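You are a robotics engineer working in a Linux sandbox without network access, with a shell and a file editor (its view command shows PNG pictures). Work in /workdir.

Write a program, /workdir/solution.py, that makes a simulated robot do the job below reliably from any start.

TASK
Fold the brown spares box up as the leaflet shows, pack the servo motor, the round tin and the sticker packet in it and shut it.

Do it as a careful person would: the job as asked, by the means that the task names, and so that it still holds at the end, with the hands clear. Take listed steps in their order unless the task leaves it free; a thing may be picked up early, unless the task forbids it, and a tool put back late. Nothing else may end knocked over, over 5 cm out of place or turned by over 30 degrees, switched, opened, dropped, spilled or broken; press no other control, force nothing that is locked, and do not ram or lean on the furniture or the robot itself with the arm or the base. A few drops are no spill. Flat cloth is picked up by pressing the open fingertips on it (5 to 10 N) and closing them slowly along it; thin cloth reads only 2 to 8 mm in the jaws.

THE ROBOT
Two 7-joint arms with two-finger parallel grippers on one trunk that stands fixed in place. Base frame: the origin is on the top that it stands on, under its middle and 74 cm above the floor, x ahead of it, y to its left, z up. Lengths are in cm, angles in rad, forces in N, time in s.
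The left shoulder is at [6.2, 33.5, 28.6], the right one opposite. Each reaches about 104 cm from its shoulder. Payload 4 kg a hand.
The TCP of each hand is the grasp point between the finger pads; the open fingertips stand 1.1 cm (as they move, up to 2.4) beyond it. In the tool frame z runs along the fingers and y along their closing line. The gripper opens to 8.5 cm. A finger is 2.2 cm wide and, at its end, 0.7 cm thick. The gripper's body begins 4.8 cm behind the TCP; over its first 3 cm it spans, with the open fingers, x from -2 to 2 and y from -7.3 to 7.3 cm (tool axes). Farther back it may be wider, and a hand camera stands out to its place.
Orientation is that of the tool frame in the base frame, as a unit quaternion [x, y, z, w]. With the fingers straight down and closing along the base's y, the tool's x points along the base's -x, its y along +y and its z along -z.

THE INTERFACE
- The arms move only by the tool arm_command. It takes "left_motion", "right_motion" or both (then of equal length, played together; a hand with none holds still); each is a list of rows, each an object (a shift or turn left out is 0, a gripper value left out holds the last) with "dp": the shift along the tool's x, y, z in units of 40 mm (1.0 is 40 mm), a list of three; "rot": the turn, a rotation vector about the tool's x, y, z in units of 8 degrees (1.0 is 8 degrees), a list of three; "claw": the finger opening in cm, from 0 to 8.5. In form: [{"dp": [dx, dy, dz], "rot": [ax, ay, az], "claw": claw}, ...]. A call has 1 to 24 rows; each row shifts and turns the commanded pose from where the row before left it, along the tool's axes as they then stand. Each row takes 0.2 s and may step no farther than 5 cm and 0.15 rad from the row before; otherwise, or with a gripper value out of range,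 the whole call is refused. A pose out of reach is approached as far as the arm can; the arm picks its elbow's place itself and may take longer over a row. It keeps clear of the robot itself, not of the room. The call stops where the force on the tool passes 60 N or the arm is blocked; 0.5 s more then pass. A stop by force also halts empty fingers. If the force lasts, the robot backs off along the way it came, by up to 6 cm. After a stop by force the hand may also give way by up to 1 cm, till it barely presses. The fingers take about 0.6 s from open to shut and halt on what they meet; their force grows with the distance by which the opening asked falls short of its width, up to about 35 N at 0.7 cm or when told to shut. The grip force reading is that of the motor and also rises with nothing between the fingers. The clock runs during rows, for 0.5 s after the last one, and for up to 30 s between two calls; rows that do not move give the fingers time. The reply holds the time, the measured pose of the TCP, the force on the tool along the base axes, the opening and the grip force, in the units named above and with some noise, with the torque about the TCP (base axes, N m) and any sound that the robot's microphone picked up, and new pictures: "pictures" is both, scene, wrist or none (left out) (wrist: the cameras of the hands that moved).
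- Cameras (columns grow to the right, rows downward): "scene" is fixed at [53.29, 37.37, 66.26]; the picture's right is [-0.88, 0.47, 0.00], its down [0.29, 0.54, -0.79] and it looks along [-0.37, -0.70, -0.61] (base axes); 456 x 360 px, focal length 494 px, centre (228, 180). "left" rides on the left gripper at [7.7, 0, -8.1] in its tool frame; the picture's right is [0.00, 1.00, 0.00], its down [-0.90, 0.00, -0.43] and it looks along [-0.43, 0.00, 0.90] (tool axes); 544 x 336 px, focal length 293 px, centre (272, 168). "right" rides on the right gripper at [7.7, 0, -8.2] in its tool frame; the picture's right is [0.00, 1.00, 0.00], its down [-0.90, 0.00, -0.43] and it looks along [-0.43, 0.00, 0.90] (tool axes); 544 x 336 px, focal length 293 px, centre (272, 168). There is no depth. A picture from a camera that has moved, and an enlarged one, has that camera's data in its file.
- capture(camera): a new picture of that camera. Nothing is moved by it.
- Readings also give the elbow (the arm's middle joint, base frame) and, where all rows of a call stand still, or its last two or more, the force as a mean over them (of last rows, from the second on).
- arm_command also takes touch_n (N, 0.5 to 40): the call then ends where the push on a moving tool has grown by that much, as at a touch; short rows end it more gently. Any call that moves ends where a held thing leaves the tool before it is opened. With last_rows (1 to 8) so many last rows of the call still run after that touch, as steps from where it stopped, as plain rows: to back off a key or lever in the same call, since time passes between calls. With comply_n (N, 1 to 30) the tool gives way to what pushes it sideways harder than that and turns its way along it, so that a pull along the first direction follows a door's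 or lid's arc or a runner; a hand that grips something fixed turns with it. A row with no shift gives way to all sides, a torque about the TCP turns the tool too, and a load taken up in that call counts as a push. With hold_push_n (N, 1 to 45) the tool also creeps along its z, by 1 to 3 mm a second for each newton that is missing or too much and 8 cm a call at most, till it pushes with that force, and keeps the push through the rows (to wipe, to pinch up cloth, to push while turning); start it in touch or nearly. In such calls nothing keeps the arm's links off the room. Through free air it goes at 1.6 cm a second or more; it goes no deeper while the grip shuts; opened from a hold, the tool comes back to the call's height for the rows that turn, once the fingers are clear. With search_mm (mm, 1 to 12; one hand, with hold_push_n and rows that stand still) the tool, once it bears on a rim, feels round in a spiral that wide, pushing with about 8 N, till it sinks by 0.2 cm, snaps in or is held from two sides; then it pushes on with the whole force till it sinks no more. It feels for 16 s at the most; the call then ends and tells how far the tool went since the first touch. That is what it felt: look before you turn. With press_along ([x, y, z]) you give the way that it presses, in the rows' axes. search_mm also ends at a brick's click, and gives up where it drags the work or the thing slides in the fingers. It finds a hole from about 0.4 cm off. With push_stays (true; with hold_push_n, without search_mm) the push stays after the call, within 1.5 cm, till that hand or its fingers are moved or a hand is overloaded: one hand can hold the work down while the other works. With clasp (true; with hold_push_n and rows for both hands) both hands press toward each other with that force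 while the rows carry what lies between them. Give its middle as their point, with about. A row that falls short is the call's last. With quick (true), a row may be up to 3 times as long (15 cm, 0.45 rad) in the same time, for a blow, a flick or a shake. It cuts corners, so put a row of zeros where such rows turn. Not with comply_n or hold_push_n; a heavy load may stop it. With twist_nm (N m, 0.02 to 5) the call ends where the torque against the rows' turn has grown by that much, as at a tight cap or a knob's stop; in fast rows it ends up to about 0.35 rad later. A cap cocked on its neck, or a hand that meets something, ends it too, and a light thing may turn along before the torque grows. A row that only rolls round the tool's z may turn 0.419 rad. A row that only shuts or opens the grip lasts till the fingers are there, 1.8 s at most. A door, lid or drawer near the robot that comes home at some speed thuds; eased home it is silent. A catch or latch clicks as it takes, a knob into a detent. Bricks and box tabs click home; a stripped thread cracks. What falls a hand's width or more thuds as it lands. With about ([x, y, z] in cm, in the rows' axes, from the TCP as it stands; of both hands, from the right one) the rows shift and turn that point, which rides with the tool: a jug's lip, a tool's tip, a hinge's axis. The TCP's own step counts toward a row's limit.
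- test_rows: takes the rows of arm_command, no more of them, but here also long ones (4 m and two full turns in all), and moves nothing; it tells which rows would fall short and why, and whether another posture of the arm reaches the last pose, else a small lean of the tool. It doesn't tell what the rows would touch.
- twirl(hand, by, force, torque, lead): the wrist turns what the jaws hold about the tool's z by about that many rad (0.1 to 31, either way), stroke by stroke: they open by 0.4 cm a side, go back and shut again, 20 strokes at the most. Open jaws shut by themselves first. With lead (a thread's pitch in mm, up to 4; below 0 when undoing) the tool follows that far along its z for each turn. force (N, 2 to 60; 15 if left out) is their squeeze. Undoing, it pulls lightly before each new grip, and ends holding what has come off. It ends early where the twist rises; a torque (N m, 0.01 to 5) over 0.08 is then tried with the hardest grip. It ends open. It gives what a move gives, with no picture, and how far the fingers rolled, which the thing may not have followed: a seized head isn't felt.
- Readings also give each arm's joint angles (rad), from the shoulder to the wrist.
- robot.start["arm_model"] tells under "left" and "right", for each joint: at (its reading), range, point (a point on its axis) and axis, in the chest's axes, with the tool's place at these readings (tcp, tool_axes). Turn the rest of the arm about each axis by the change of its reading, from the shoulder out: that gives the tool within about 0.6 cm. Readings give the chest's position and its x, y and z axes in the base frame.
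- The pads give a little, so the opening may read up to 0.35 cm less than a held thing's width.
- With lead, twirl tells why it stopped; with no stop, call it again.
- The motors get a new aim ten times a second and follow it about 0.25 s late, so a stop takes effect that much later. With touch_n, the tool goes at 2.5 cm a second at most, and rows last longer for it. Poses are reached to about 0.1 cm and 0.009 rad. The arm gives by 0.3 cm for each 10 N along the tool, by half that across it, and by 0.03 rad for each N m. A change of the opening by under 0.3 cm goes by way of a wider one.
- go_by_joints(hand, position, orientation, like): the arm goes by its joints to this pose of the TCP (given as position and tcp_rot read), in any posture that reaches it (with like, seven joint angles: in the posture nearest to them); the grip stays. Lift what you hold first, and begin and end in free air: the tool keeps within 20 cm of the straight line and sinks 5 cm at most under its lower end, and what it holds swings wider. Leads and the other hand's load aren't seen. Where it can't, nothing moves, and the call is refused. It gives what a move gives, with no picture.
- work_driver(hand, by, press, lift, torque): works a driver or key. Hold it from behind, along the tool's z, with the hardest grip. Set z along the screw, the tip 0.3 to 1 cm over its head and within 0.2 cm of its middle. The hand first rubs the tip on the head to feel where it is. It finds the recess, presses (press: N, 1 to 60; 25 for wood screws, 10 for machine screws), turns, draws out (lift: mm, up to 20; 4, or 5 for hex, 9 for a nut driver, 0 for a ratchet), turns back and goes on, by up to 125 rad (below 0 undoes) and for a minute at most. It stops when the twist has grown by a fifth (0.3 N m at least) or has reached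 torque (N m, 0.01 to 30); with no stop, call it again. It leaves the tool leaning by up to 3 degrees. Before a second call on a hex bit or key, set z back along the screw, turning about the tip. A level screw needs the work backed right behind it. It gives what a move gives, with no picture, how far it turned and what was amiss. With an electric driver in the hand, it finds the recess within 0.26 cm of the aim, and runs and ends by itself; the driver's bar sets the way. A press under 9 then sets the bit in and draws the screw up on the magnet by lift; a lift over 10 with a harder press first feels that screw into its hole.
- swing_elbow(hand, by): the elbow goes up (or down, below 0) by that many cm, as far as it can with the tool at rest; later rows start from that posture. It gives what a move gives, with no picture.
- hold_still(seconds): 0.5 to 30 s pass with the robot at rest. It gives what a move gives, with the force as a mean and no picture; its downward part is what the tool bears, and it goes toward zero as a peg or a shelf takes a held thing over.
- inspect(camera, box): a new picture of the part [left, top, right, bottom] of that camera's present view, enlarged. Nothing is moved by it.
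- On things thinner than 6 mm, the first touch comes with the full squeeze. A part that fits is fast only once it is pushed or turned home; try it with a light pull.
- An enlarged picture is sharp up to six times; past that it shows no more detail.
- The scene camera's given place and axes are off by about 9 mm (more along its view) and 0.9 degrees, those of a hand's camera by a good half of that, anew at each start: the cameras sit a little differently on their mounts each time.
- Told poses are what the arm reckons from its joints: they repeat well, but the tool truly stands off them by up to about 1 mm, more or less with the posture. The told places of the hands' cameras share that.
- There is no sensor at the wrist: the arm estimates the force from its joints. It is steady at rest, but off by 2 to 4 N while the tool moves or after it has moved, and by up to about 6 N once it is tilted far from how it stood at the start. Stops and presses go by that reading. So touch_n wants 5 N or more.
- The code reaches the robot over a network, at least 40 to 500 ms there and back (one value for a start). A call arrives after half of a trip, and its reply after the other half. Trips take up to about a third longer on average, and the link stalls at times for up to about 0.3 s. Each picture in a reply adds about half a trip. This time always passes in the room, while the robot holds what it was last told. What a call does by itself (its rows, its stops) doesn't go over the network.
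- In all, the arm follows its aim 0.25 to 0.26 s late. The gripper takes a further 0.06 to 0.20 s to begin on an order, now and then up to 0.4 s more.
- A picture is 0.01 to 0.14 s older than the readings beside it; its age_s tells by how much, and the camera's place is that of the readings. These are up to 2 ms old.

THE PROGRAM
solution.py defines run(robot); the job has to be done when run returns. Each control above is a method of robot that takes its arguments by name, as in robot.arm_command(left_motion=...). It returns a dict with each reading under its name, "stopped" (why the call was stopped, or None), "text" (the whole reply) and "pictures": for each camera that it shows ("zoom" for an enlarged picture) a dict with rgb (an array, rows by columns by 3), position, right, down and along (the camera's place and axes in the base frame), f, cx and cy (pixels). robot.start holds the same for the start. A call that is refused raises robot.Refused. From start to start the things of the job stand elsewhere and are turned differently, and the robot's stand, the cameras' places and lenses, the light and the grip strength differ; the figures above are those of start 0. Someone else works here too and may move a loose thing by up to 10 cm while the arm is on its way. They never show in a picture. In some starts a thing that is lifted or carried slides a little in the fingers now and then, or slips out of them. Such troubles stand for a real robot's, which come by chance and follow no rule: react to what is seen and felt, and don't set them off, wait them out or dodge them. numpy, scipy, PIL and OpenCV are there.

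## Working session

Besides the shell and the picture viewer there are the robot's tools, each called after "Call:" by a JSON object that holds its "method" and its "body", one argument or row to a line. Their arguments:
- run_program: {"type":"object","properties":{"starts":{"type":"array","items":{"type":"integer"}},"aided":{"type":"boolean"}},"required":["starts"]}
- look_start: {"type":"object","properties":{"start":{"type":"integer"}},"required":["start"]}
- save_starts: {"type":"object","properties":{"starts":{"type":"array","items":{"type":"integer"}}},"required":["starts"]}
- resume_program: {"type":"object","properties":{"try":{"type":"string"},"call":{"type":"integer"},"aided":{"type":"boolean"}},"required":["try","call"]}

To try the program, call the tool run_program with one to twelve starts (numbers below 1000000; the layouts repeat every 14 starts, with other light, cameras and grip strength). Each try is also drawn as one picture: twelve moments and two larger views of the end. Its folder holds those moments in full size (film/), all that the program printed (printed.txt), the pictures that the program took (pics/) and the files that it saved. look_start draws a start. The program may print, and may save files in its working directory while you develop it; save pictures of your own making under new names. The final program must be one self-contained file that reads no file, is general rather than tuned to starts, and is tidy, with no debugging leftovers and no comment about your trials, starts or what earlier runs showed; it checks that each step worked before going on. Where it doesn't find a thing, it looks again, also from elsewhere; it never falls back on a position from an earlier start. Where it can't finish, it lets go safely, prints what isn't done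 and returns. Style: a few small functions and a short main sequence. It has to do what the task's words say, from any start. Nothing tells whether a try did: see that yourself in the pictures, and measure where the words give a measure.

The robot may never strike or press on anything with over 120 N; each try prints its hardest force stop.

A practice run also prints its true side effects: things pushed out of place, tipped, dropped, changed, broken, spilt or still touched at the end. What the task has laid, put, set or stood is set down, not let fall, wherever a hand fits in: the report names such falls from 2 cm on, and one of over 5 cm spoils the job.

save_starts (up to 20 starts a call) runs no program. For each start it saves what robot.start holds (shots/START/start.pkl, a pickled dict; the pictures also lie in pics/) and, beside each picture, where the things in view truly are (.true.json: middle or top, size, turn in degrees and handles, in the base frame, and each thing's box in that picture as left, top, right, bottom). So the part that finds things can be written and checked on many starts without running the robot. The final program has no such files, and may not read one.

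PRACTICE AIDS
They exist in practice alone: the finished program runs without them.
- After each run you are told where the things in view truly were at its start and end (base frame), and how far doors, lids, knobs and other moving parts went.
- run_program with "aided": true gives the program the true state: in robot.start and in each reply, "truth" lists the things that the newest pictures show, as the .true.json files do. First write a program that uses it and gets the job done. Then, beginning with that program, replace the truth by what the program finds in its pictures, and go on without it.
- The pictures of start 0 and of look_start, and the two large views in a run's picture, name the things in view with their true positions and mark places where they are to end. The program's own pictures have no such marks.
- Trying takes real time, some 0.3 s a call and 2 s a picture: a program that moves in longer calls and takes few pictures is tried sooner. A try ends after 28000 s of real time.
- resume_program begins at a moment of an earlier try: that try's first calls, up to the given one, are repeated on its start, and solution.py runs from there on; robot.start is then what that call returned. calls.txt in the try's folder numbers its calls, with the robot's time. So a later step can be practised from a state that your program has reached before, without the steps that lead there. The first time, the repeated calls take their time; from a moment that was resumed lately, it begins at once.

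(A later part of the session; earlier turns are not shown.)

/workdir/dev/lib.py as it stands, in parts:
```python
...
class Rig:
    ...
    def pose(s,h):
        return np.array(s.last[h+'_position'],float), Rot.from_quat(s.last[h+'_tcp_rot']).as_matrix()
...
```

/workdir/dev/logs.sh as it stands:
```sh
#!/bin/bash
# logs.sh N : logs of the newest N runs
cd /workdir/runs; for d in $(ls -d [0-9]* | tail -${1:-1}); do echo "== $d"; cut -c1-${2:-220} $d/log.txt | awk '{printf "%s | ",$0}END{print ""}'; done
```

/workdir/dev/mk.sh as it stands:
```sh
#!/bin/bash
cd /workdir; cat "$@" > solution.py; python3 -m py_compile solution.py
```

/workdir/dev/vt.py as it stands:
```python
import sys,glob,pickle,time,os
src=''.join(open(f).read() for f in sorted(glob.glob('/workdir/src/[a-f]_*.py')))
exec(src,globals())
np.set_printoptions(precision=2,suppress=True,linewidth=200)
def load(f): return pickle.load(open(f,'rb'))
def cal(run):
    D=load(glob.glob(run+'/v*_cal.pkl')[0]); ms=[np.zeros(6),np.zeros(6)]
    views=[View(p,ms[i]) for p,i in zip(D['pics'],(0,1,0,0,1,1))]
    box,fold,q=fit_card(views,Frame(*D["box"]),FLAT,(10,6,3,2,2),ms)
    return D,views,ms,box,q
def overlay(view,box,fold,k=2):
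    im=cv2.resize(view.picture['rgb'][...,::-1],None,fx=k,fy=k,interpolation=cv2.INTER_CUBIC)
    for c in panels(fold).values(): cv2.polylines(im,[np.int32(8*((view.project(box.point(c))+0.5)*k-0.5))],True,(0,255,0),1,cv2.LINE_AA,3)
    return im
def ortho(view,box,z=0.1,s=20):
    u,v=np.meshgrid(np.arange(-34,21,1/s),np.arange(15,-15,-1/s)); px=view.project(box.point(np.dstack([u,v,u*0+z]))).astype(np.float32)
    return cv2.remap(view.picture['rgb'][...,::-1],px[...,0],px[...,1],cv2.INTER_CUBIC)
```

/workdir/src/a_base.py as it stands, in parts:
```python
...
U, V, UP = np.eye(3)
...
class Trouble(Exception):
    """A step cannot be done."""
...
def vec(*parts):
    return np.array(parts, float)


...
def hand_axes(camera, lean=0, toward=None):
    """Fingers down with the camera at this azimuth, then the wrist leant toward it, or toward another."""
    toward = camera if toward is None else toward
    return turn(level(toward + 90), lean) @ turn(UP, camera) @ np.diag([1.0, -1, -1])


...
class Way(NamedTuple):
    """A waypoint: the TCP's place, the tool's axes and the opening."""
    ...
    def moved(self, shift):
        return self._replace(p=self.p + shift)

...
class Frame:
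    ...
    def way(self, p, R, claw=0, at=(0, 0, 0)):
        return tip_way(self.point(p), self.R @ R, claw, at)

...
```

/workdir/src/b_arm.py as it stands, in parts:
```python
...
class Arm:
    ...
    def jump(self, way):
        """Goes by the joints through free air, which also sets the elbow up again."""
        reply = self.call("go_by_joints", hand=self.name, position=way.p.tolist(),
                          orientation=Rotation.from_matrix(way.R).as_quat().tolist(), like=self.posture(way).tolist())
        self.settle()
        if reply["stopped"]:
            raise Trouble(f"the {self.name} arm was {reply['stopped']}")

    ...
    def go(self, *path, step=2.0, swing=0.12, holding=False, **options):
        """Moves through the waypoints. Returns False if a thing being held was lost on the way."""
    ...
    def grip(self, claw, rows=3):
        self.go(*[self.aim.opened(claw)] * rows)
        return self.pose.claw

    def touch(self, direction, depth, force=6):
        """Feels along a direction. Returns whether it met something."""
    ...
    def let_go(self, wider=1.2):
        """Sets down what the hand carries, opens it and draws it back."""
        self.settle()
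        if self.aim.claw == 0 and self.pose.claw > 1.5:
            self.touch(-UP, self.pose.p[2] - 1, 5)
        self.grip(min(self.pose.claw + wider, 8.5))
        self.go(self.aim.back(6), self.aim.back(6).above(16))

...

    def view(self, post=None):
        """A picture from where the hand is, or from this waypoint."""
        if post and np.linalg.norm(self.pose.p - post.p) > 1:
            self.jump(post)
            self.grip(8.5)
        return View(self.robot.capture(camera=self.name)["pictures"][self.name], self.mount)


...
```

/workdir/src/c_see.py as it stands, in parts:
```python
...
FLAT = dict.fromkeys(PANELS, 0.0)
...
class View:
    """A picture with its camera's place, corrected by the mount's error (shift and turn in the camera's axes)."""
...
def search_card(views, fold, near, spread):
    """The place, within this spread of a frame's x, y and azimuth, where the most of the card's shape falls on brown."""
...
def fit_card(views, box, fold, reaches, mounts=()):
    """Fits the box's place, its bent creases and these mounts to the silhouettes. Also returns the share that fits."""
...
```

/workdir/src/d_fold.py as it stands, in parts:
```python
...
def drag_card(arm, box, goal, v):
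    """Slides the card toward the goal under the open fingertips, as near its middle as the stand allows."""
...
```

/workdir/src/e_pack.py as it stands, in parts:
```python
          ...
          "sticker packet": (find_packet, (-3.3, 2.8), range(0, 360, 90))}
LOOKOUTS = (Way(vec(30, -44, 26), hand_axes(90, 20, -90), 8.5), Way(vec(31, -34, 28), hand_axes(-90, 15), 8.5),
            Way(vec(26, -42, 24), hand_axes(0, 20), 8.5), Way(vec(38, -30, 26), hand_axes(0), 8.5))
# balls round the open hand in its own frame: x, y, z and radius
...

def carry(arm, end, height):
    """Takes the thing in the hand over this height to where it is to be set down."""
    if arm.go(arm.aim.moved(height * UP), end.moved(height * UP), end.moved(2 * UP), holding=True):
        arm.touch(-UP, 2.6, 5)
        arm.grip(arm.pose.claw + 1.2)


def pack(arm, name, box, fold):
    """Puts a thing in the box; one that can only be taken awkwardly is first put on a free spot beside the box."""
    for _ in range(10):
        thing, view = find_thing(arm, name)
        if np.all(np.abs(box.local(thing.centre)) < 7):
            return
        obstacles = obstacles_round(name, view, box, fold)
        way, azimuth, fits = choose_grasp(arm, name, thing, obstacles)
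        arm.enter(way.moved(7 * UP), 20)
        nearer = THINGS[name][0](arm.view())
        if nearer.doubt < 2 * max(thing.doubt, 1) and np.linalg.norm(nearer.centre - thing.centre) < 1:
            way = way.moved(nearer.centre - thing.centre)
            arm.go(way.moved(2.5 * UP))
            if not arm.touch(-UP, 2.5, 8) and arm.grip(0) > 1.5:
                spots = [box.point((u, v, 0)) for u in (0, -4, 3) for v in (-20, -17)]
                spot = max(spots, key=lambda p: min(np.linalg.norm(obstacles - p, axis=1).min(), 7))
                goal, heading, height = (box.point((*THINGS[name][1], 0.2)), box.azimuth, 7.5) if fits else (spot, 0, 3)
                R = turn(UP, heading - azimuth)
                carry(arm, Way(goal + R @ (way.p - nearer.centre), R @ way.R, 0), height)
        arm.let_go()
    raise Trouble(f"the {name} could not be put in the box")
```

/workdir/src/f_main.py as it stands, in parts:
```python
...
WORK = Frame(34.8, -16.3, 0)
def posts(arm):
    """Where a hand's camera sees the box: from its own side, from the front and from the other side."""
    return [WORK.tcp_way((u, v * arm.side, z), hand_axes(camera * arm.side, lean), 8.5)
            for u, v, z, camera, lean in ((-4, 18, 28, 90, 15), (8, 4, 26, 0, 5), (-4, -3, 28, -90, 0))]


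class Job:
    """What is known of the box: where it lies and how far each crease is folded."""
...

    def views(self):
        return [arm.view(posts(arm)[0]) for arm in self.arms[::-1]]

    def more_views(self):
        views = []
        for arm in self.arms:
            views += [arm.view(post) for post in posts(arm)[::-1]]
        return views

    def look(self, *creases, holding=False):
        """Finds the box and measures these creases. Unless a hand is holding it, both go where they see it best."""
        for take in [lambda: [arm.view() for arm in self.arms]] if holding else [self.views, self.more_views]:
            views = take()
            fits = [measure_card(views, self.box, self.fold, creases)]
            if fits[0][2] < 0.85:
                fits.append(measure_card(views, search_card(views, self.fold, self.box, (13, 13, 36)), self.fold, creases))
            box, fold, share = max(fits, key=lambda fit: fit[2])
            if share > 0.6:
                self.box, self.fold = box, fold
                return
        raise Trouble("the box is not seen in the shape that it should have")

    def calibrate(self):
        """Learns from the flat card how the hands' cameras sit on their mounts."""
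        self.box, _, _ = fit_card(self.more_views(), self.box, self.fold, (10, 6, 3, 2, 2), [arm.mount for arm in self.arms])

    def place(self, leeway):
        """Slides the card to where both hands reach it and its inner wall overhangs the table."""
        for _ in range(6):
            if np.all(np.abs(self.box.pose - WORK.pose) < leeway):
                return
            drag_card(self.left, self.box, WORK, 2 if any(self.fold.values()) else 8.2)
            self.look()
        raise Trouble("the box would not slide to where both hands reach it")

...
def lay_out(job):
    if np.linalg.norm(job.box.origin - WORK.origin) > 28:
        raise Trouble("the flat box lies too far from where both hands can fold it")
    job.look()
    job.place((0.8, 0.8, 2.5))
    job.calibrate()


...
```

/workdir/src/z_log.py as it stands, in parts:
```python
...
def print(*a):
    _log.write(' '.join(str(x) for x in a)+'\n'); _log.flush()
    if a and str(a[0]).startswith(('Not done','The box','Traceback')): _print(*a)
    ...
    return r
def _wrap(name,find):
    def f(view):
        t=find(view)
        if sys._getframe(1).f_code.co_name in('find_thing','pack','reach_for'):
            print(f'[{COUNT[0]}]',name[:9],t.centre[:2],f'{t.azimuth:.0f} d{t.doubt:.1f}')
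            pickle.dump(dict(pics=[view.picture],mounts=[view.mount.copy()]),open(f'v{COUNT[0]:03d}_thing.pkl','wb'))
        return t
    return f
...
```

Call:
{"method": "resume_program", "body": {
  "try": "runs/045_start14",
  "call": 209,
  "aided": true
}}

```text
start 14: the program ran to its end; ended at 710 s after 64 calls; force stops 0; side effects: none; picture: runs/048_start14/film.png
truly, at the start (base frame, cm): brown spares box middle [29.2, -21.8, 0.1], turned 103.0 degrees; servo motor middle [26.9, -43.4, 1.0], turned 102.0 degrees; brown spares box inside top [29.0, -21.9, 0.2], turned 103.0 degrees; round tin middle [38.1, -45.8, 1.0], turned -90.0 degrees; sticker packet middle [18.6, -44.9, 0.9], turned 147.0 degrees; brown spares box right front ear middle [36.7, -9.1, 0.1], turned to -0.0 degrees (shut 90.0, open 0.0); brown spares box inner wall middle [44.6, -18.3, 0.1], turned to -0.0 degrees (shut 90.0, open 0.0); brown spares box wall top middle [41.8, -19.0, 0.1], turned to -0.0 degrees (shut 90.0, open 0.0); brown spares box front wall middle [39.0, -19.6, 0.1], turned to -0.0 degrees (shut 90.0, open 0.0); brown spares box right side middle [26.8, -11.4, 0.1], turned to -0.0 degrees (shut 90.0, open 0.0); brown spares box left front ear middle [41.4, -30.0, 0.1], turned to -0.0 degrees (shut 90.0, open 0.0); brown spares box left side middle [31.5, -32.3, 0.1], turned to -0.0 degrees (shut 90.0, open 0.0)
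truly, at the end (base frame, cm): brown spares box middle [35.2, -17.4, 0.1], turned 91.0 degrees; servo motor middle [26.9, -43.4, 1.0], turned 102.0 degrees; brown spares box inside top [35.1, -17.4, 0.2], turned 91.0 degrees; round tin middle [38.1, -45.8, 1.0], turned -90.0 degrees; sticker packet middle [18.6, -44.9, 0.9], turned 147.0 degrees; brown spares box wall top middle [42.4, -17.2, 5.4], turned to 87.8 degrees (shut 90.0, open 0.0); brown spares box right front ear middle [42.3, -12.0, 2.8], turned to 89.6 degrees (shut 90.0, open 0.0); brown spares box inner wall middle [42.1, -17.2, 2.8], turned to 91.4 degrees (shut 90.0, open 0.0); brown spares box front wall middle [42.7, -17.2, 2.8], turned to 89.5 degrees (shut 90.0, open 0.0); brown spares box left front ear middle [42.5, -22.4, 2.8], turned to 89.6 degrees (shut 90.0, open 0.0); brown spares box right side middle [35.0, -9.2, 2.8], turned to 89.2 degrees (shut 90.0, open 0.0); brown spares box left side middle [35.3, -25.5, 2.8], turned to 89.3 degrees (shut 90.0, open 0.0); brown spares box right back ear middle [28.1, -12.2, 2.8], turned to 94.5 degrees (shut 90.0, open 0.0); brown spares box left back ear middle [28.3, -22.8, 2.8], turned to 93.9 degrees (shut 90.0, open 0.0); brown spares box back wall middle [25.1, -17.6, 0.1], turned to -0.0 degrees (shut 90.0, open 0.0); brown spares box lid middle [15.3, -17.8, 0.1], turned to 0.0 degrees (shut 90.0, open 0.0)
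truly, parts that move: brown spares box right front ear turns from 90 (shut) to 0 (open) degrees: -0 at the start, -0 to 97.3 on the way, 89.6 at the end; brown spares box inner wall turns from 90 (shut) to 0 (open) degrees: -0 at the start, -0 to 139.1 on the way, 91.4 at the end; brown spares box wall top turns from 90 (shut) to 0 (open) degrees: -0 at the start, -0 to 89.2 on the way, 87.8 at the end; brown spares box front wall turns from 90 (shut) to 0 (open) degrees: -0 at the start, -0 to 90.6 on the way, 89.5 at the end; brown spares box right side turns from 90 (shut) to 0 (open) degrees: -0 at the start, -0 to 89.8 on the way, 89.2 at the end; brown spares box left front ear turns from 90 (shut) to 0 (open) degrees: -0 at the start, -0 to 91.8 on the way, 89.6 at the end; brown spares box left side turns from 90 (shut) to 0 (open) degrees: -0 at the start, -0 to 89.9 on the way, 89.3 at the end; brown spares box left back ear turns from 90 (shut) to 0 (open) degrees: 94 at the start, 93.9 to 94 on the way, 93.9 at the end
```

```bash
cd /workdir; dev/logs.sh 1
```

```text
== 048_start14
0 S+=87 S-=89 FE+=95 FE-=92 BE+=95 BE-=94 FW=34 WT=4 IW=49 x=34.8 y=-17.1 az=1.0 | 1 | lz2.7o0.0 l[-3.  6. 17.] | 0 l[-1.  5. 17.] | 1 l[-1.  5. 16.] | 0 FW=40 IW=54 l[-0.  5. 16.] | 1 FW=53 IW=58 y=-17.3 l[-0.  5. 16.] | 2 FW=60 WT=6 IW=62 l[-0.  5. 16.] | 3 FW=66 IW=68 l[-0.  4. 16.] | 4 FW=70 WT=8 IW=74 l[-0.  4. 16.] | 5 FW=73 IW=81 l[-0.  4. 16.] | 6 WT=12 IW=92 l[-0.  4. 16.] | 7 FW=77 IW=101 l[ 0.  4. 16.] | 8 S+=89 FE+=97 FW=84 l[ 0.  4. 16.] | 9 FE+=95 FW=86 l[ 0.  4. 15.] | 10 FE+=91 IW=108 l[-0.  4. 16.] | 11 FE-=90 IW=119 l[-0.  3. 15.] | 12 FW=89 IW=133 l[-0.  4. 15.] | 13 WT=18 IW=139 l[ 0.  3. 16.] r[-1.  0.  6.] | 14 WT=37 IW=132 az=2.0 l[ 0.  3. 15.] r[-2. -0.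  6.] | 15 WT=52 IW=127 l[ 0.  2. 15.] r[-5. -2.  5.] | rz4.3o0.6 x=35.0 l[ 0.  2. 15.] r[-5. -2.  4.] | lz14.9o0.0 WT=54 IW=125 x=35.2 az=1.0 | [59] heard: click, click | end WT=88 IW=91 | 
```

```bash
cd /workdir; python3 - <<'E'
def sub(f,a,b):
    s=open(f).read(); assert s.count(a)==1,(f,a,s.count(a)); open(f,'w').write(s.replace(a,b))
sub('src/b_arm.py','''    def view(self, post=None):
        """A picture from where the hand is, or from this waypoint."""
        if post and np.linalg.norm(self.pose.p - post.p) > 1:
            self.jump(post)
            self.grip(8.5)
        return''','''    def stand_at(self, post):
        if np.linalg.norm(self.pose.p - post.p) > 1:
            self.jump(post)
            self.grip(8.5)

    def view(self, post=None):
        """A picture from where the hand is, or from this waypoint."""
        if post:
            self.stand_at(post)
        return''')
sub('src/f_main.py','''    def views(self):
        return [arm.view(posts(arm)[0]) for arm in self.arms[::-1]]

    def more_views(self):
        views = []
        for arm in self.arms:
            views += [arm.view(post) for post in posts(arm)[::-1]]
        return views
''','''    def views(self, count):
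        """Pictures by both hands from so many of their posts, or with none from where they are."""
        if not count:
            return [arm.view() for arm in self.arms]
        for arm in self.arms[::-1]:
            arm.stand_at(posts(arm)[0])
        return [arm.view(post) for arm in self.arms for post in posts(arm)[count - 1::-1]]
''')
sub('src/f_main.py','''        for take in [lambda: [arm.view() for arm in self.arms]] if holding else [self.views, self.more_views]:
            views = take()
''','''        for count in (0, 0) if holding else (1, 3):
            views = self.views(count)
''')
sub('src/f_main.py','''        self.box, _, _ = fit_card(self.more_views(), self.box, self.fold, (10, 6, 3, 2, 2), [arm.mount for arm in self.arms])
''','''        views = self.views(3)
        near = fit_card(views, search_card(views, self.fold, self.box, (13, 13, 36)), self.fold, (20, 10))[0]
        self.box, _, share = fit_card(views, near, self.fold, (10, 6, 3, 2, 2), [arm.mount for arm in self.arms])
        if share < 0.6:
            raise Trouble("the flat box is not seen clearly")
''')
sub('src/f_main.py','''            drag_card(self.left, self.box, WORK, 2 if any(self.fold.values()) else 8.2)
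''','''            drag_card(self.left, self.box, WORK, 2 if any(self.fold.values()) else 8.2)
            self.box = WORK
''')
sub('src/f_main.py','''    job.look()
    job.place((0.8''','''    job.calibrate()
    job.place((0.8''')
sub('src/f_main.py','''        for arm in self.arms:
            with suppress(Trouble, arm.robot.Refused):
                arm.let_go()
''','''        """Frees both hands, a shut one that may be holding the card down last."""
        for arm in sorted(self.arms, key=lambda arm: -arm.pose.claw):
            with suppress(Trouble, arm.robot.Refused):
                arm.let_go(4)
''')
sub('src/e_pack.py','''LOOKOUTS = (Way(vec(30, -44, 26), hand_axes(90, 20, -90), 8.5), Way(vec(31, -34, 28), hand_axes(-90, 15), 8.5),
            Way(vec(26, -42, 24), hand_axes(0, 20), 8.5), Way(vec(38, -30, 26), hand_axes(0), 8.5))''',
'''LOOKOUTS = [Way(vec(*place), hand_axes(*angles), 8.5) for place, angles in (
    ((38, -32, 26), (0,)), ((30, -44, 26), (90, 20, -90)), ((28, -47, 24), (0, 12)), ((37, -27, 24), (-90,)))]''')
sub('src/e_pack.py','''def carry(arm, end, height):
    """Takes the thing in the hand over this height to where it is to be set down."""
    if arm.go(arm.aim.moved(height * UP), end.moved(height * UP), end.moved(2 * UP), holding=True):
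        arm.touch(-UP, 2.6, 5)
        arm.grip(arm.pose.claw + 1.2)


''','')
sub('src/e_pack.py','''                carry(arm, Way(goal + R @ (way.p - nearer.centre), R @ way.R, 0), height)
''','''                end = Way(goal + R @ (way.p - nearer.centre), R @ way.R, 0)
                arm.go(arm.aim.moved(height * UP), end.moved(height * UP), end.moved(2 * UP), holding=True)
''')
sub('src/z_log.py','''def _wrap(''','''_cal=Job.calibrate
def calibrate(job):
    try: _cal(job)
    finally: print(f'[{COUNT[0]}] cal',job.box.pose,*[str(a.mount.round(1)) for a in job.arms])
Job.calibrate=calibrate
def _wrap(''')
E
cat > dev/t5.py <<'E'
exec(open('/workdir/dev/vt.py').read())
for f in ('runs/045_start14/v026_look.pkl','runs/045_start15/v036_look.pkl'):
    D=load(f); ms=[np.zeros(6),np.zeros(6)]
    views=[View(p,ms[i]) for p,i in zip(D['pics'],(0,0,0,1,1,1))]
    t=time.time()
    near = fit_card(views, search_card(views, FLAT, WORK, (13, 13, 36)), FLAT, (20, 10))[0]
    b,_,q=fit_card(views, near, FLAT, (10, 6, 3, 2, 2), ms)
    print(near.pose,b.pose,q,ms,time.time()-t)
E
python3 dev/t5.py; dev/mk.sh src/[a-f]_*.py src/z_log.py
```

```text
[ 29.47 -21.96  12.79] [ 29.38 -21.82  12.97] 0.8964686998394864 [array([ 0.08,  0.1 ,  0.71, -0.2 , -0.61, -0.01]), array([-0.25, -0.13,  0.53, -0.16, -0.  ,  0.02])] 1.6104905605316162
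[ 34.23 -19.15  12.55] [ 34.16 -19.19  12.94] 0.9165998396150762 [array([ 0.34, -0.19,  0.78, -0.02, -0.27, -0.44]), array([-0.05,  0.46, -1.01, -0.24,  0.32, -0.19])] 1.52345609664917
```

Call:
{"method": "run_program", "body": {
  "starts": [28,29,19,20,23,26]
}}

```text
start 28: the program ran to its end; ended at 740 s after 244 calls; force stops 0; side effects: none; picture: runs/049_start28/film.png
truly, at the start (base frame, cm): brown spares box middle [29.2, -21.8, 0.1], turned 103.0 degrees; servo motor middle [27.0, -43.4, 1.0], turned 102.0 degrees; brown spares box inside top [29.0, -21.9, 0.2], turned 103.0 degrees; round tin middle [38.1, -45.8, 1.0], turned -90.0 degrees; sticker packet middle [18.7, -44.9, 0.9], turned 147.0 degrees; brown spares box inner wall middle [44.6, -18.3, 0.1], turned to -0.0 degrees (shut 90.0, open 0.0); brown spares box right front ear middle [36.7, -9.1, 0.1], turned to -0.0 degrees (shut 90.0, open 0.0); brown spares box left side middle [31.5, -32.3, 0.1], turned to -0.0 degrees (shut 90.0, open 0.0); brown spares box wall top middle [41.8, -18.9, 0.1], turned to -0.0 degrees (shut 90.0, open 0.0); brown spares box left front ear middle [41.4, -30.0, 0.1], turned to -0.0 degrees (shut 90.0, open 0.0); brown spares box front wall middle [39.0, -19.6, 0.1], turned to -0.0 degrees (shut 90.0, open 0.0); brown spares box left back ear middle [21.7, -34.5, 0.1], turned to 0.0 degrees (shut 90.0, open 0.0); brown spares box right side middle [26.8, -11.3, 0.1], turned to -0.0 degrees (shut 90.0, open 0.0); brown spares box left lid wing middle [11.6, -35.9, 0.1], turned to 0.0 degrees (shut 90.0, open 0.0); brown spares box back wall middle [19.3, -24.1, 0.1], turned to -0.0 degrees (shut 90.0, open 0.0)
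truly, at the end (base frame, cm): brown spares box middle [28.5, -16.1, 0.1], turned 82.0 degrees; servo motor middle [27.0, -43.4, 1.0], turned 102.0 degrees; brown spares box inside top [28.4, -16.1, 0.2], turned 82.0 degrees; round tin middle [38.1, -45.8, 1.0], turned -90.0 degrees; sticker packet middle [18.7, -44.9, 0.9], turned 147.0 degrees; brown spares box wall top middle [35.7, -17.2, 5.4], turned to 87.0 degrees (shut 90.0, open 0.0); brown spares box front wall middle [35.9, -17.2, 2.8], turned to 89.5 degrees (shut 90.0, open 0.0); brown spares box inner wall middle [35.4, -17.1, 2.8], turned to 92.2 degrees (shut 90.0, open 0.0); brown spares box right side middle [29.7, -8.1, 2.8], turned to 90.0 degrees (shut 90.0, open 0.0); brown spares box right back ear middle [22.3, -9.9, 2.7], turned to 93.1 degrees (shut 90.0, open 0.0); brown spares box left side middle [27.3, -24.2, 2.8], turned to 89.1 degrees (shut 90.0, open 0.0); brown spares box left back ear middle [20.8, -20.3, 2.8], turned to 93.4 degrees (shut 90.0, open 0.0); brown spares box back wall middle [18.5, -14.6, 0.1], turned to -0.2 degrees (shut 90.0, open 0.0); brown spares box right lid wing middle [10.0, -3.4, 0.1], turned to 0.1 degrees (shut 90.0, open 0.0); brown spares box lid middle [8.9, -13.2, 0.1], turned to 0.1 degrees (shut 90.0, open 0.0); brown spares box left lid wing middle [7.1, -22.8, 0.1], turned to 0.3 degrees (shut 90.0, open 0.0)
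truly, parts that move: brown spares box inner wall turns from 90 (shut) to 0 (open) degrees: -0 at the start, -0 to 126.6 on the way, 92.2 at the end; brown spares box right front ear turns from 90 (shut) to 0 (open) degrees: -0 at the start, -20.4 to 158.6 on the way, 89.6 at the end; brown spares box left side turns from 90 (shut) to 0 (open) degrees: -0 at the start, -0 to 145.8 on the way, 89.1 at the end; brown spares box wall top turns from 90 (shut) to 0 (open) degrees: -0 at the start, -0 to 88.6 on the way, 87 at the end; brown spares box left front ear turns from 90 (shut) to 0 (open) degrees: -0 at the start, -18.9 to 158.7 on the way, 89.6 at the end; brown spares box front wall turns from 90 (shut) to 0 (open) degrees: -0 at the start, -0.1 to 90.5 on the way, 89.5 at the end; brown spares box left back ear turns from 90 (shut) to 0 (open) degrees: 0 at the start, -18.9 to 159.7 on the way, 93.4 at the end; brown spares box right side turns from 90 (shut) to 0 (open) degrees: -0 at the start, -0 to 146.3 on the way, 90 at the end
Not done: folding the lid, packing, shutting the box (the right hand did not get hold of the lid).

start 29: the program ran to its end; ended at 1047 s after 399 calls; force stops 0; side effects: none; picture: runs/049_start29/film.png
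truly, at the start (base frame, cm): brown spares box middle [25.2, -27.7, 0.1], turned 110.0 degrees; servo motor middle [40.3, -48.0, 1.0], turned -19.0 degrees; brown spares box inside top [25.1, -27.7, 0.2], turned 110.0 degrees; round tin middle [30.9, -51.2, 1.0], turned -116.0 degrees; sticker packet middle [19.1, -51.6, 0.9], turned -176.0 degrees; brown spares box left front ear middle [38.4, -34.3, 0.1], turned to -0.0 degrees (shut 90.0, open 0.0); brown spares box right front ear middle [31.1, -14.2, 0.1], turned to -0.0 degrees (shut 90.0, open 0.0); brown spares box left side middle [28.9, -37.8, 0.1], turned to -0.0 degrees (shut 90.0, open 0.0); brown spares box inner wall middle [40.1, -22.3, 0.1], turned to -0.0 degrees (shut 90.0, open 0.0); brown spares box wall top middle [37.5, -23.3, 0.1], turned to -0.0 degrees (shut 90.0, open 0.0); brown spares box front wall middle [34.7, -24.3, 0.1], turned to -0.0 degrees (shut 90.0, open 0.0); brown spares box right side middle [21.6, -17.6, 0.1], turned to -0.0 degrees (shut 90.0, open 0.0); brown spares box left back ear middle [19.4, -41.2, 0.1], turned to 0.0 degrees (shut 90.0, open 0.0); red t-shirt middle [22.5, 19.8, 2.6], its own corners (two of the hem, then the upper outer ends) [[28.0, 22.1, 0.6], [25.4, 17.4, 0.2], [21.6, 23.1, 0.1], [22.6, 5.2, 0.7]], the middle of its top edge [18.5, 16.0, 0.2], 20% lying open
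truly, at the end (base frame, cm): brown spares box left lid wing middle [37.0, -24.1, 3.3], turned to 95.4 degrees (shut 90.0, open 0.0); brown spares box right lid wing middle [36.6, -8.9, 3.3], turned to 94.6 degrees (shut 90.0, open 0.0); brown spares box left side middle [37.2, -24.6, 2.8], turned to 89.3 degrees (shut 90.0, open 0.0); brown spares box right side middle [36.8, -8.4, 2.8], turned to 89.5 degrees (shut 90.0, open 0.0); brown spares box lid middle [36.4, -16.5, 5.4], turned to 92.3 degrees (shut 90.0, open 0.0); brown spares box back wall middle [29.4, -16.7, 2.8], turned to 87.8 degrees (shut 90.0, open 0.0); brown spares box wall top middle [44.3, -16.3, 5.4], turned to 88.8 degrees (shut 90.0, open 0.0); red t-shirt middle [22.5, 19.8, 2.6], its own corners (two of the hem, then the upper outer ends) [[28.0, 22.1, 0.6], [25.4, 17.4, 0.2], [21.6, 23.1, 0.1], [22.6, 5.2, 0.7]], the middle of its top edge [18.5, 16.0, 0.2], 20% lying open; brown spares box lid flap middle [43.6, -16.3, 3.1], turned to 87.6 degrees (shut 90.0, open 0.0); brown spares box inner wall middle [44.0, -16.3, 2.8], turned to 90.4 degrees (shut 90.0, open 0.0); brown spares box front wall middle [44.5, -16.3, 2.8], turned to 89.5 degrees (shut 90.0, open 0.0)
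truly, parts that move: brown spares box left front ear turns from 90 (shut) to 0 (open) degrees: -0 at the start, -23.8 to 159.4 on the way, 89.6 at the end; brown spares box right front ear turns from 90 (shut) to 0 (open) degrees: -0 at the start, -13.2 to 160.6 on the way, 89.6 at the end; brown spares box left side turns from 90 (shut) to 0 (open) degrees: -0 at the start, -0 to 147.5 on the way, 89.3 at the end; brown spares box inner wall turns from 90 (shut) to 0 (open) degrees: -0 at the start, -0 to 125.3 on the way, 90.4 at the end; brown spares box wall top turns from 90 (shut) to 0 (open) degrees: -0 at the start, -0 to 91 on the way, 88.8 at the end; brown spares box front wall turns from 90 (shut) to 0 (open) degrees: -0 at the start, -0.1 to 90.5 on the way, 89.5 at the end; brown spares box right side turns from 90 (shut) to 0 (open) degrees: -0 at the start, -0 to 144.2 on the way, 89.5 at the end; brown spares box left back ear turns from 90 (shut) to 0 (open) degrees: 0 at the start, -23.8 to 159 on the way, 89.5 at the end
The box is folded, packed and shut.

start 19: the program ran to its end; ended at 1107 s after 383 calls; force stops 0; side effects: none; picture: runs/049_start19/film.png
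truly, at the start (base frame, cm): brown spares box middle [26.9, -21.1, 0.1], turned 82.0 degrees; servo motor middle [38.7, -40.2, 1.0], turned 166.0 degrees; brown spares box inside top [26.8, -21.1, 0.2], turned 82.0 degrees; round tin middle [30.8, -41.7, 1.0], turned 123.0 degrees; sticker packet middle [21.2, -39.7, 0.9], turned 115.0 degrees; brown spares box right front ear middle [38.4, -11.8, 0.1], turned to -0.0 degrees (shut 90.0, open 0.0); brown spares box inner wall middle [42.6, -23.2, 0.1], turned to -0.0 degrees (shut 90.0, open 0.0); brown spares box wall top middle [39.8, -22.8, 0.1], turned to -0.0 degrees (shut 90.0, open 0.0); brown spares box front wall middle [36.9, -22.4, 0.1], turned to -0.0 degrees (shut 90.0, open 0.0); brown spares box right side middle [28.3, -10.4, 0.1], turned to -0.0 degrees (shut 90.0, open 0.0); brown spares box left front ear middle [35.5, -33.1, 0.1], turned to -0.0 degrees (shut 90.0, open 0.0); brown spares box right back ear middle [18.3, -9.1, 0.1], turned to 0.0 degrees (shut 90.0, open 0.0); brown spares box left side middle [25.4, -31.7, 0.1], turned to -0.0 degrees (shut 90.0, open 0.0); brown spares box back wall middle [16.8, -19.7, 0.1], turned to -0.0 degrees (shut 90.0, open 0.0)
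truly, at the end (base frame, cm): brown spares box left lid wing middle [36.6, -25.1, 3.4], turned to 93.4 degrees (shut 90.0, open 0.0); brown spares box left side middle [36.8, -25.6, 2.8], turned to 89.2 degrees (shut 90.0, open 0.0); brown spares box right lid wing middle [37.1, -9.8, 3.4], turned to 92.8 degrees (shut 90.0, open 0.0); brown spares box right side middle [37.4, -9.3, 2.8], turned to 89.2 degrees (shut 90.0, open 0.0); brown spares box lid middle [36.5, -17.4, 5.4], turned to 92.1 degrees (shut 90.0, open 0.0); brown spares box back wall middle [29.5, -17.2, 2.8], turned to 87.7 degrees (shut 90.0, open 0.0); brown spares box wall top middle [44.3, -17.7, 5.4], turned to 88.1 degrees (shut 90.0, open 0.0); brown spares box lid flap middle [43.7, -17.7, 3.2], turned to 87.7 degrees (shut 90.0, open 0.0); brown spares box inner wall middle [44.0, -17.7, 2.8], turned to 91.1 degrees (shut 90.0, open 0.0); brown spares box front wall middle [44.5, -17.7, 2.8], turned to 89.5 degrees (shut 90.0, open 0.0); red t-shirt middle [22.5, 29.8, 2.6], its own corners (two of the hem, then the upper outer ends) [[28.0, 32.1, 0.6], [25.4, 27.4, 0.2], [21.6, 33.1, 0.1], [22.6, 15.2, 0.7]], the middle of its top edge [18.5, 26.0, 0.2], 20% lying open
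truly, parts that move: brown spares box right front ear turns from 90 (shut) to 0 (open) degrees: -0 at the start, -17.4 to 163.2 on the way, 89.6 at the end; brown spares box inner wall turns from 90 (shut) to 0 (open) degrees: -0 at the start, -0.1 to 127.1 on the way, 91.1 at the end; brown spares box wall top turns from 90 (shut) to 0 (open) degrees: -0 at the start, -0.1 to 89.9 on the way, 88.1 at the end; brown spares box front wall turns from 90 (shut) to 0 (open) degrees: -0 at the start, -0.1 to 90.5 on the way, 89.5 at the end; brown spares box right side turns from 90 (shut) to 0 (open) degrees: -0 at the start, -0 to 145.3 on the way, 89.2 at the end; brown spares box left front ear turns from 90 (shut) to 0 (open) degrees: -0 at the start, -24.6 to 157.9 on the way, 89.6 at the end; brown spares box right back ear turns from 90 (shut) to 0 (open) degrees: 0 at the start, -17.4 to 160.1 on the way, 89.5 at the end; brown spares box left side turns from 90 (shut) to 0 (open) degrees: -0 at the start, -0 to 147.8 on the way, 89.2 at the end
The box is folded, packed and shut.

start 20: the program ran to its end; ended at 1013 s after 388 calls; force stops 0; side effects: none; picture: runs/049_start20/film.png
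truly, at the start (base frame, cm): brown spares box middle [26.9, -28.7, 0.1], turned 94.0 degrees; servo motor middle [38.4, -49.7, 1.0], turned 115.0 degrees; brown spares box inside top [26.7, -28.7, 0.2], turned 94.0 degrees; round tin middle [28.9, -49.8, 1.0], turned 124.0 degrees; sticker packet middle [20.7, -49.1, 0.9], turned -49.0 degrees; brown spares box right front ear middle [36.2, -17.2, 0.1], turned to -0.0 degrees (shut 90.0, open 0.0); brown spares box left front ear middle [37.8, -38.6, 0.1], turned to -0.0 degrees (shut 90.0, open 0.0); brown spares box inner wall middle [42.7, -27.5, 0.1], turned to -0.0 degrees (shut 90.0, open 0.0); brown spares box left side middle [27.7, -39.4, 0.1], turned to -0.0 degrees (shut 90.0, open 0.0); brown spares box wall top middle [39.8, -27.7, 0.1], turned to -0.0 degrees (shut 90.0, open 0.0); brown spares box front wall middle [36.9, -27.9, 0.1], turned to -0.0 degrees (shut 90.0, open 0.0); brown spares box right side middle [26.0, -17.9, 0.1], turned to -0.0 degrees (shut 90.0, open 0.0); brown spares box left back ear middle [17.6, -40.1, 0.1], turned to 0.0 degrees (shut 90.0, open 0.0)
truly, at the end (base frame, cm): brown spares box middle [37.0, -17.7, 0.1], turned 91.0 degrees; brown spares box left lid wing middle [36.9, -25.2, 3.4], turned to 94.3 degrees (shut 90.0, open 0.0); brown spares box left side middle [37.1, -25.8, 2.8], turned to 89.3 degrees (shut 90.0, open 0.0); brown spares box right lid wing middle [36.8, -10.1, 3.4], turned to 94.2 degrees (shut 90.0, open 0.0); brown spares box right side middle [36.9, -9.5, 2.8], turned to 89.7 degrees (shut 90.0, open 0.0); brown spares box lid middle [36.5, -17.7, 5.4], turned to 92.2 degrees (shut 90.0, open 0.0); brown spares box back wall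 middle [29.5, -17.7, 2.8], turned to 87.7 degrees (shut 90.0, open 0.0); brown spares box wall top middle [44.3, -17.6, 5.4], turned to 85.6 degrees (shut 90.0, open 0.0); red t-shirt middle [22.5, 19.8, 2.6], its own corners (two of the hem, then the upper outer ends) [[28.0, 22.1, 0.6], [25.4, 17.4, 0.2], [21.6, 23.1, 0.1], [22.6, 5.2, 0.7]], the middle of its top edge [18.5, 16.0, 0.2], 20% lying open; brown spares box lid flap middle [43.7, -17.6, 3.2], turned to 87.6 degrees (shut 90.0, open 0.0); brown spares box inner wall middle [44.0, -17.6, 2.8], turned to 93.6 degrees (shut 90.0, open 0.0); brown spares box front wall middle [44.5, -17.6, 2.8], turned to 89.5 degrees (shut 90.0, open 0.0)
truly, parts that move: brown spares box right front ear turns from 90 (shut) to 0 (open) degrees: -0 at the start, -18.5 to 159.5 on the way, 89.6 at the end; brown spares box left front ear turns from 90 (shut) to 0 (open) degrees: -0 at the start, -24.3 to 158.5 on the way, 89.6 at the end; brown spares box inner wall turns from 90 (shut) to 0 (open) degrees: -0 at the start, -0.1 to 127 on the way, 93.6 at the end; brown spares box left side turns from 90 (shut) to 0 (open) degrees: -0 at the start, -0 to 147.7 on the way, 89.3 at the end; brown spares box wall top turns from 90 (shut) to 0 (open) degrees: -0 at the start, -0 to 90.1 on the way, 85.6 at the end; brown spares box front wall turns from 90 (shut) to 0 (open) degrees: -0 at the start, -0.1 to 90.5 on the way, 89.5 at the end; brown spares box right side turns from 90 (shut) to 0 (open) degrees: -0 at the start, -0 to 145.7 on the way, 89.7 at the end; brown spares box left back ear turns from 90 (shut) to 0 (open) degrees: 0 at the start, -24.2 to 159.7 on the way, 89.5 at the end
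The box is folded, packed and shut.

start 23: the program ran to its end; ended at 1058 s after 367 calls; force stops 0; side effects: none; picture: runs/049_start23/film.png
truly, at the start (base frame, cm): brown spares box middle [25.9, -15.9, 0.1], turned 106.0 degrees; servo motor middle [33.8, -39.2, 1.0], turned 120.0 degrees; brown spares box inside top [25.8, -15.9, 0.2], turned 106.0 degrees; round tin middle [24.7, -37.4, 1.0], turned 89.0 degrees; sticker packet middle [15.6, -37.3, 0.9], turned 70.0 degrees; brown spares box inner wall middle [41.1, -11.4, 0.1], turned to -0.0 degrees (shut 90.0, open 0.0); brown spares box wall top middle [38.4, -12.2, 0.1], turned to -0.0 degrees (shut 90.0, open 0.0); brown spares box right front ear middle [32.7, -2.7, 0.1], turned to -0.0 degrees (shut 90.0, open 0.0); brown spares box front wall middle [35.6, -13.0, 0.1], turned to -0.0 degrees (shut 90.0, open 0.0); brown spares box left front ear middle [38.6, -23.3, 0.1], turned to -0.0 degrees (shut 90.0, open 0.0); brown spares box right side middle [22.9, -5.5, 0.1], turned to -0.0 degrees (shut 90.0, open 0.0); brown spares box left side middle [28.9, -26.2, 0.1], turned to -0.0 degrees (shut 90.0, open 0.0)
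truly, at the end (base frame, cm): brown spares box middle [36.7, -16.7, 0.1], turned 91.0 degrees; brown spares box left lid wing middle [36.6, -24.3, 3.4], turned to 94.4 degrees (shut 90.0, open 0.0); brown spares box right lid wing middle [36.4, -9.1, 3.4], turned to 92.6 degrees (shut 90.0, open 0.0); brown spares box left side middle [36.8, -24.8, 2.8], turned to 89.2 degrees (shut 90.0, open 0.0); brown spares box right side middle [36.6, -8.6, 2.8], turned to 90.0 degrees (shut 90.0, open 0.0); brown spares box lid middle [36.2, -16.7, 5.4], turned to 92.0 degrees (shut 90.0, open 0.0); brown spares box back wall middle [29.2, -16.8, 2.8], turned to 87.7 degrees (shut 90.0, open 0.0); brown spares box wall top middle [44.0, -16.6, 5.4], turned to 87.5 degrees (shut 90.0, open 0.0); brown spares box lid flap middle [43.3, -16.6, 3.2], turned to 87.8 degrees (shut 90.0, open 0.0); brown spares box inner wall middle [43.7, -16.6, 2.8], turned to 91.7 degrees (shut 90.0, open 0.0); brown spares box front wall middle [44.2, -16.6, 2.8], turned to 89.5 degrees (shut 90.0, open 0.0); red t-shirt middle [22.5, 29.8, 2.6], its own corners (two of the hem, then the upper outer ends) [[28.0, 32.1, 0.6], [25.4, 27.4, 0.2], [21.6, 33.1, 0.1], [22.6, 15.2, 0.7]], the middle of its top edge [18.5, 26.0, 0.2], 20% lying open
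truly, parts that move: brown spares box inner wall turns from 90 (shut) to 0 (open) degrees: -0 at the start, -0.1 to 125.5 on the way, 91.7 at the end; brown spares box wall top turns from 90 (shut) to 0 (open) degrees: -0 at the start, -0.1 to 89.3 on the way, 87.5 at the end; brown spares box right front ear turns from 90 (shut) to 0 (open) degrees: -0 at the start, -18.8 to 160 on the way, 89.6 at the end; brown spares box front wall turns from 90 (shut) to 0 (open) degrees: -0 at the start, -0.1 to 90.5 on the way, 89.5 at the end; brown spares box left front ear turns from 90 (shut) to 0 (open) degrees: -0 at the start, -21.2 to 159.3 on the way, 89.6 at the end; brown spares box right side turns from 90 (shut) to 0 (open) degrees: -0 at the start, -0 to 145.8 on the way, 90 at the end; brown spares box left side turns from 90 (shut) to 0 (open) degrees: -0 at the start, -0 to 146.6 on the way, 89.2 at the end; brown spares box left back ear turns from 90 (shut) to 0 (open) degrees: 0 at the start, -21.2 to 159.2 on the way, 89.5 at the end
The box is folded, packed and shut.

start 26: the program ran to its end; ended at 1045 s after 383 calls; force stops 0; side effects: none; picture: runs/049_start26/film.png
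truly, at the start (base frame, cm): brown spares box middle [29.9, -25.9, 0.1], turned 60.0 degrees; servo motor middle [37.1, -48.5, 1.0], turned 53.0 degrees; brown spares box inside top [29.8, -25.8, 0.2], turned 60.0 degrees; round tin middle [18.7, -43.1, 1.0], turned 145.0 degrees; sticker packet middle [20.6, -51.9, 0.9], turned -57.0 degrees; brown spares box left front ear middle [33.2, -40.3, 0.1], turned to -0.0 degrees (shut 90.0, open 0.0); brown spares box right front ear middle [44.0, -21.7, 0.1], turned to -0.0 degrees (shut 90.0, open 0.0); brown spares box inner wall middle [43.6, -33.9, 0.1], turned to -0.0 degrees (shut 90.0, open 0.0); brown spares box right side middle [35.3, -16.6, 0.1], turned to -0.0 degrees (shut 90.0, open 0.0); brown spares box wall top middle [41.1, -32.5, 0.1], turned to -0.0 degrees (shut 90.0, open 0.0); brown spares box front wall middle [38.6, -31.0, 0.1], turned to -0.0 degrees (shut 90.0, open 0.0); brown spares box left side middle [24.4, -35.2, 0.1], turned to -0.0 degrees (shut 90.0, open 0.0); brown spares box right back ear middle [26.6, -11.6, 0.1], turned to 0.0 degrees (shut 90.0, open 0.0)
truly, at the end (base frame, cm): brown spares box left lid wing middle [36.1, -25.2, 3.4], turned to 95.2 degrees (shut 90.0, open 0.0); brown spares box left side middle [36.3, -25.8, 2.8], turned to 89.2 degrees (shut 90.0, open 0.0); brown spares box right lid wing middle [37.0, -10.0, 3.4], turned to 92.1 degrees (shut 90.0, open 0.0); brown spares box right side middle [37.2, -9.5, 2.8], turned to 89.7 degrees (shut 90.0, open 0.0); brown spares box lid middle [36.2, -17.6, 5.5], turned to 91.7 degrees (shut 90.0, open 0.0); brown spares box back wall middle [29.2, -17.2, 2.8], turned to 87.7 degrees (shut 90.0, open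 0.0); brown spares box wall top middle [44.0, -18.0, 5.4], turned to 86.9 degrees (shut 90.0, open 0.0); brown spares box lid flap middle [43.4, -18.0, 3.3], turned to 88.1 degrees (shut 90.0, open 0.0); red t-shirt middle [22.5, 19.8, 2.6], its own corners (two of the hem, then the upper outer ends) [[28.0, 22.1, 0.6], [25.4, 17.4, 0.2], [21.6, 23.1, 0.1], [22.6, 5.2, 0.7]], the middle of its top edge [18.5, 16.0, 0.2], 20% lying open; brown spares box inner wall middle [43.7, -18.0, 2.8], turned to 92.3 degrees (shut 90.0, open 0.0); brown spares box front wall middle [44.2, -18.0, 2.8], turned to 89.5 degrees (shut 90.0, open 0.0)
truly, parts that move: brown spares box left front ear turns from 90 (shut) to 0 (open) degrees: -0 at the start, -21.6 to 158.7 on the way, 89.6 at the end; brown spares box right front ear turns from 90 (shut) to 0 (open) degrees: -0 at the start, -17.3 to 158.4 on the way, 89.6 at the end; brown spares box inner wall turns from 90 (shut) to 0 (open) degrees: -0 at the start, -0 to 126.5 on the way, 92.3 at the end; brown spares box right side turns from 90 (shut) to 0 (open) degrees: -0 at the start, -0 to 145.3 on the way, 89.7 at the end; brown spares box wall top turns from 90 (shut) to 0 (open) degrees: -0 at the start, -0 to 88.8 on the way, 86.9 at the end; brown spares box front wall turns from 90 (shut) to 0 (open) degrees: -0 at the start, -0 to 90.5 on the way, 89.5 at the end; brown spares box left side turns from 90 (shut) to 0 (open) degrees: -0 at the start, -0 to 146.8 on the way, 89.2 at the end; brown spares box right back ear turns from 90 (shut) to 0 (open) degrees: 0 at the start, -17.2 to 159.7 on the way, 89.6 at the end
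The box is folded, packed and shut.
```

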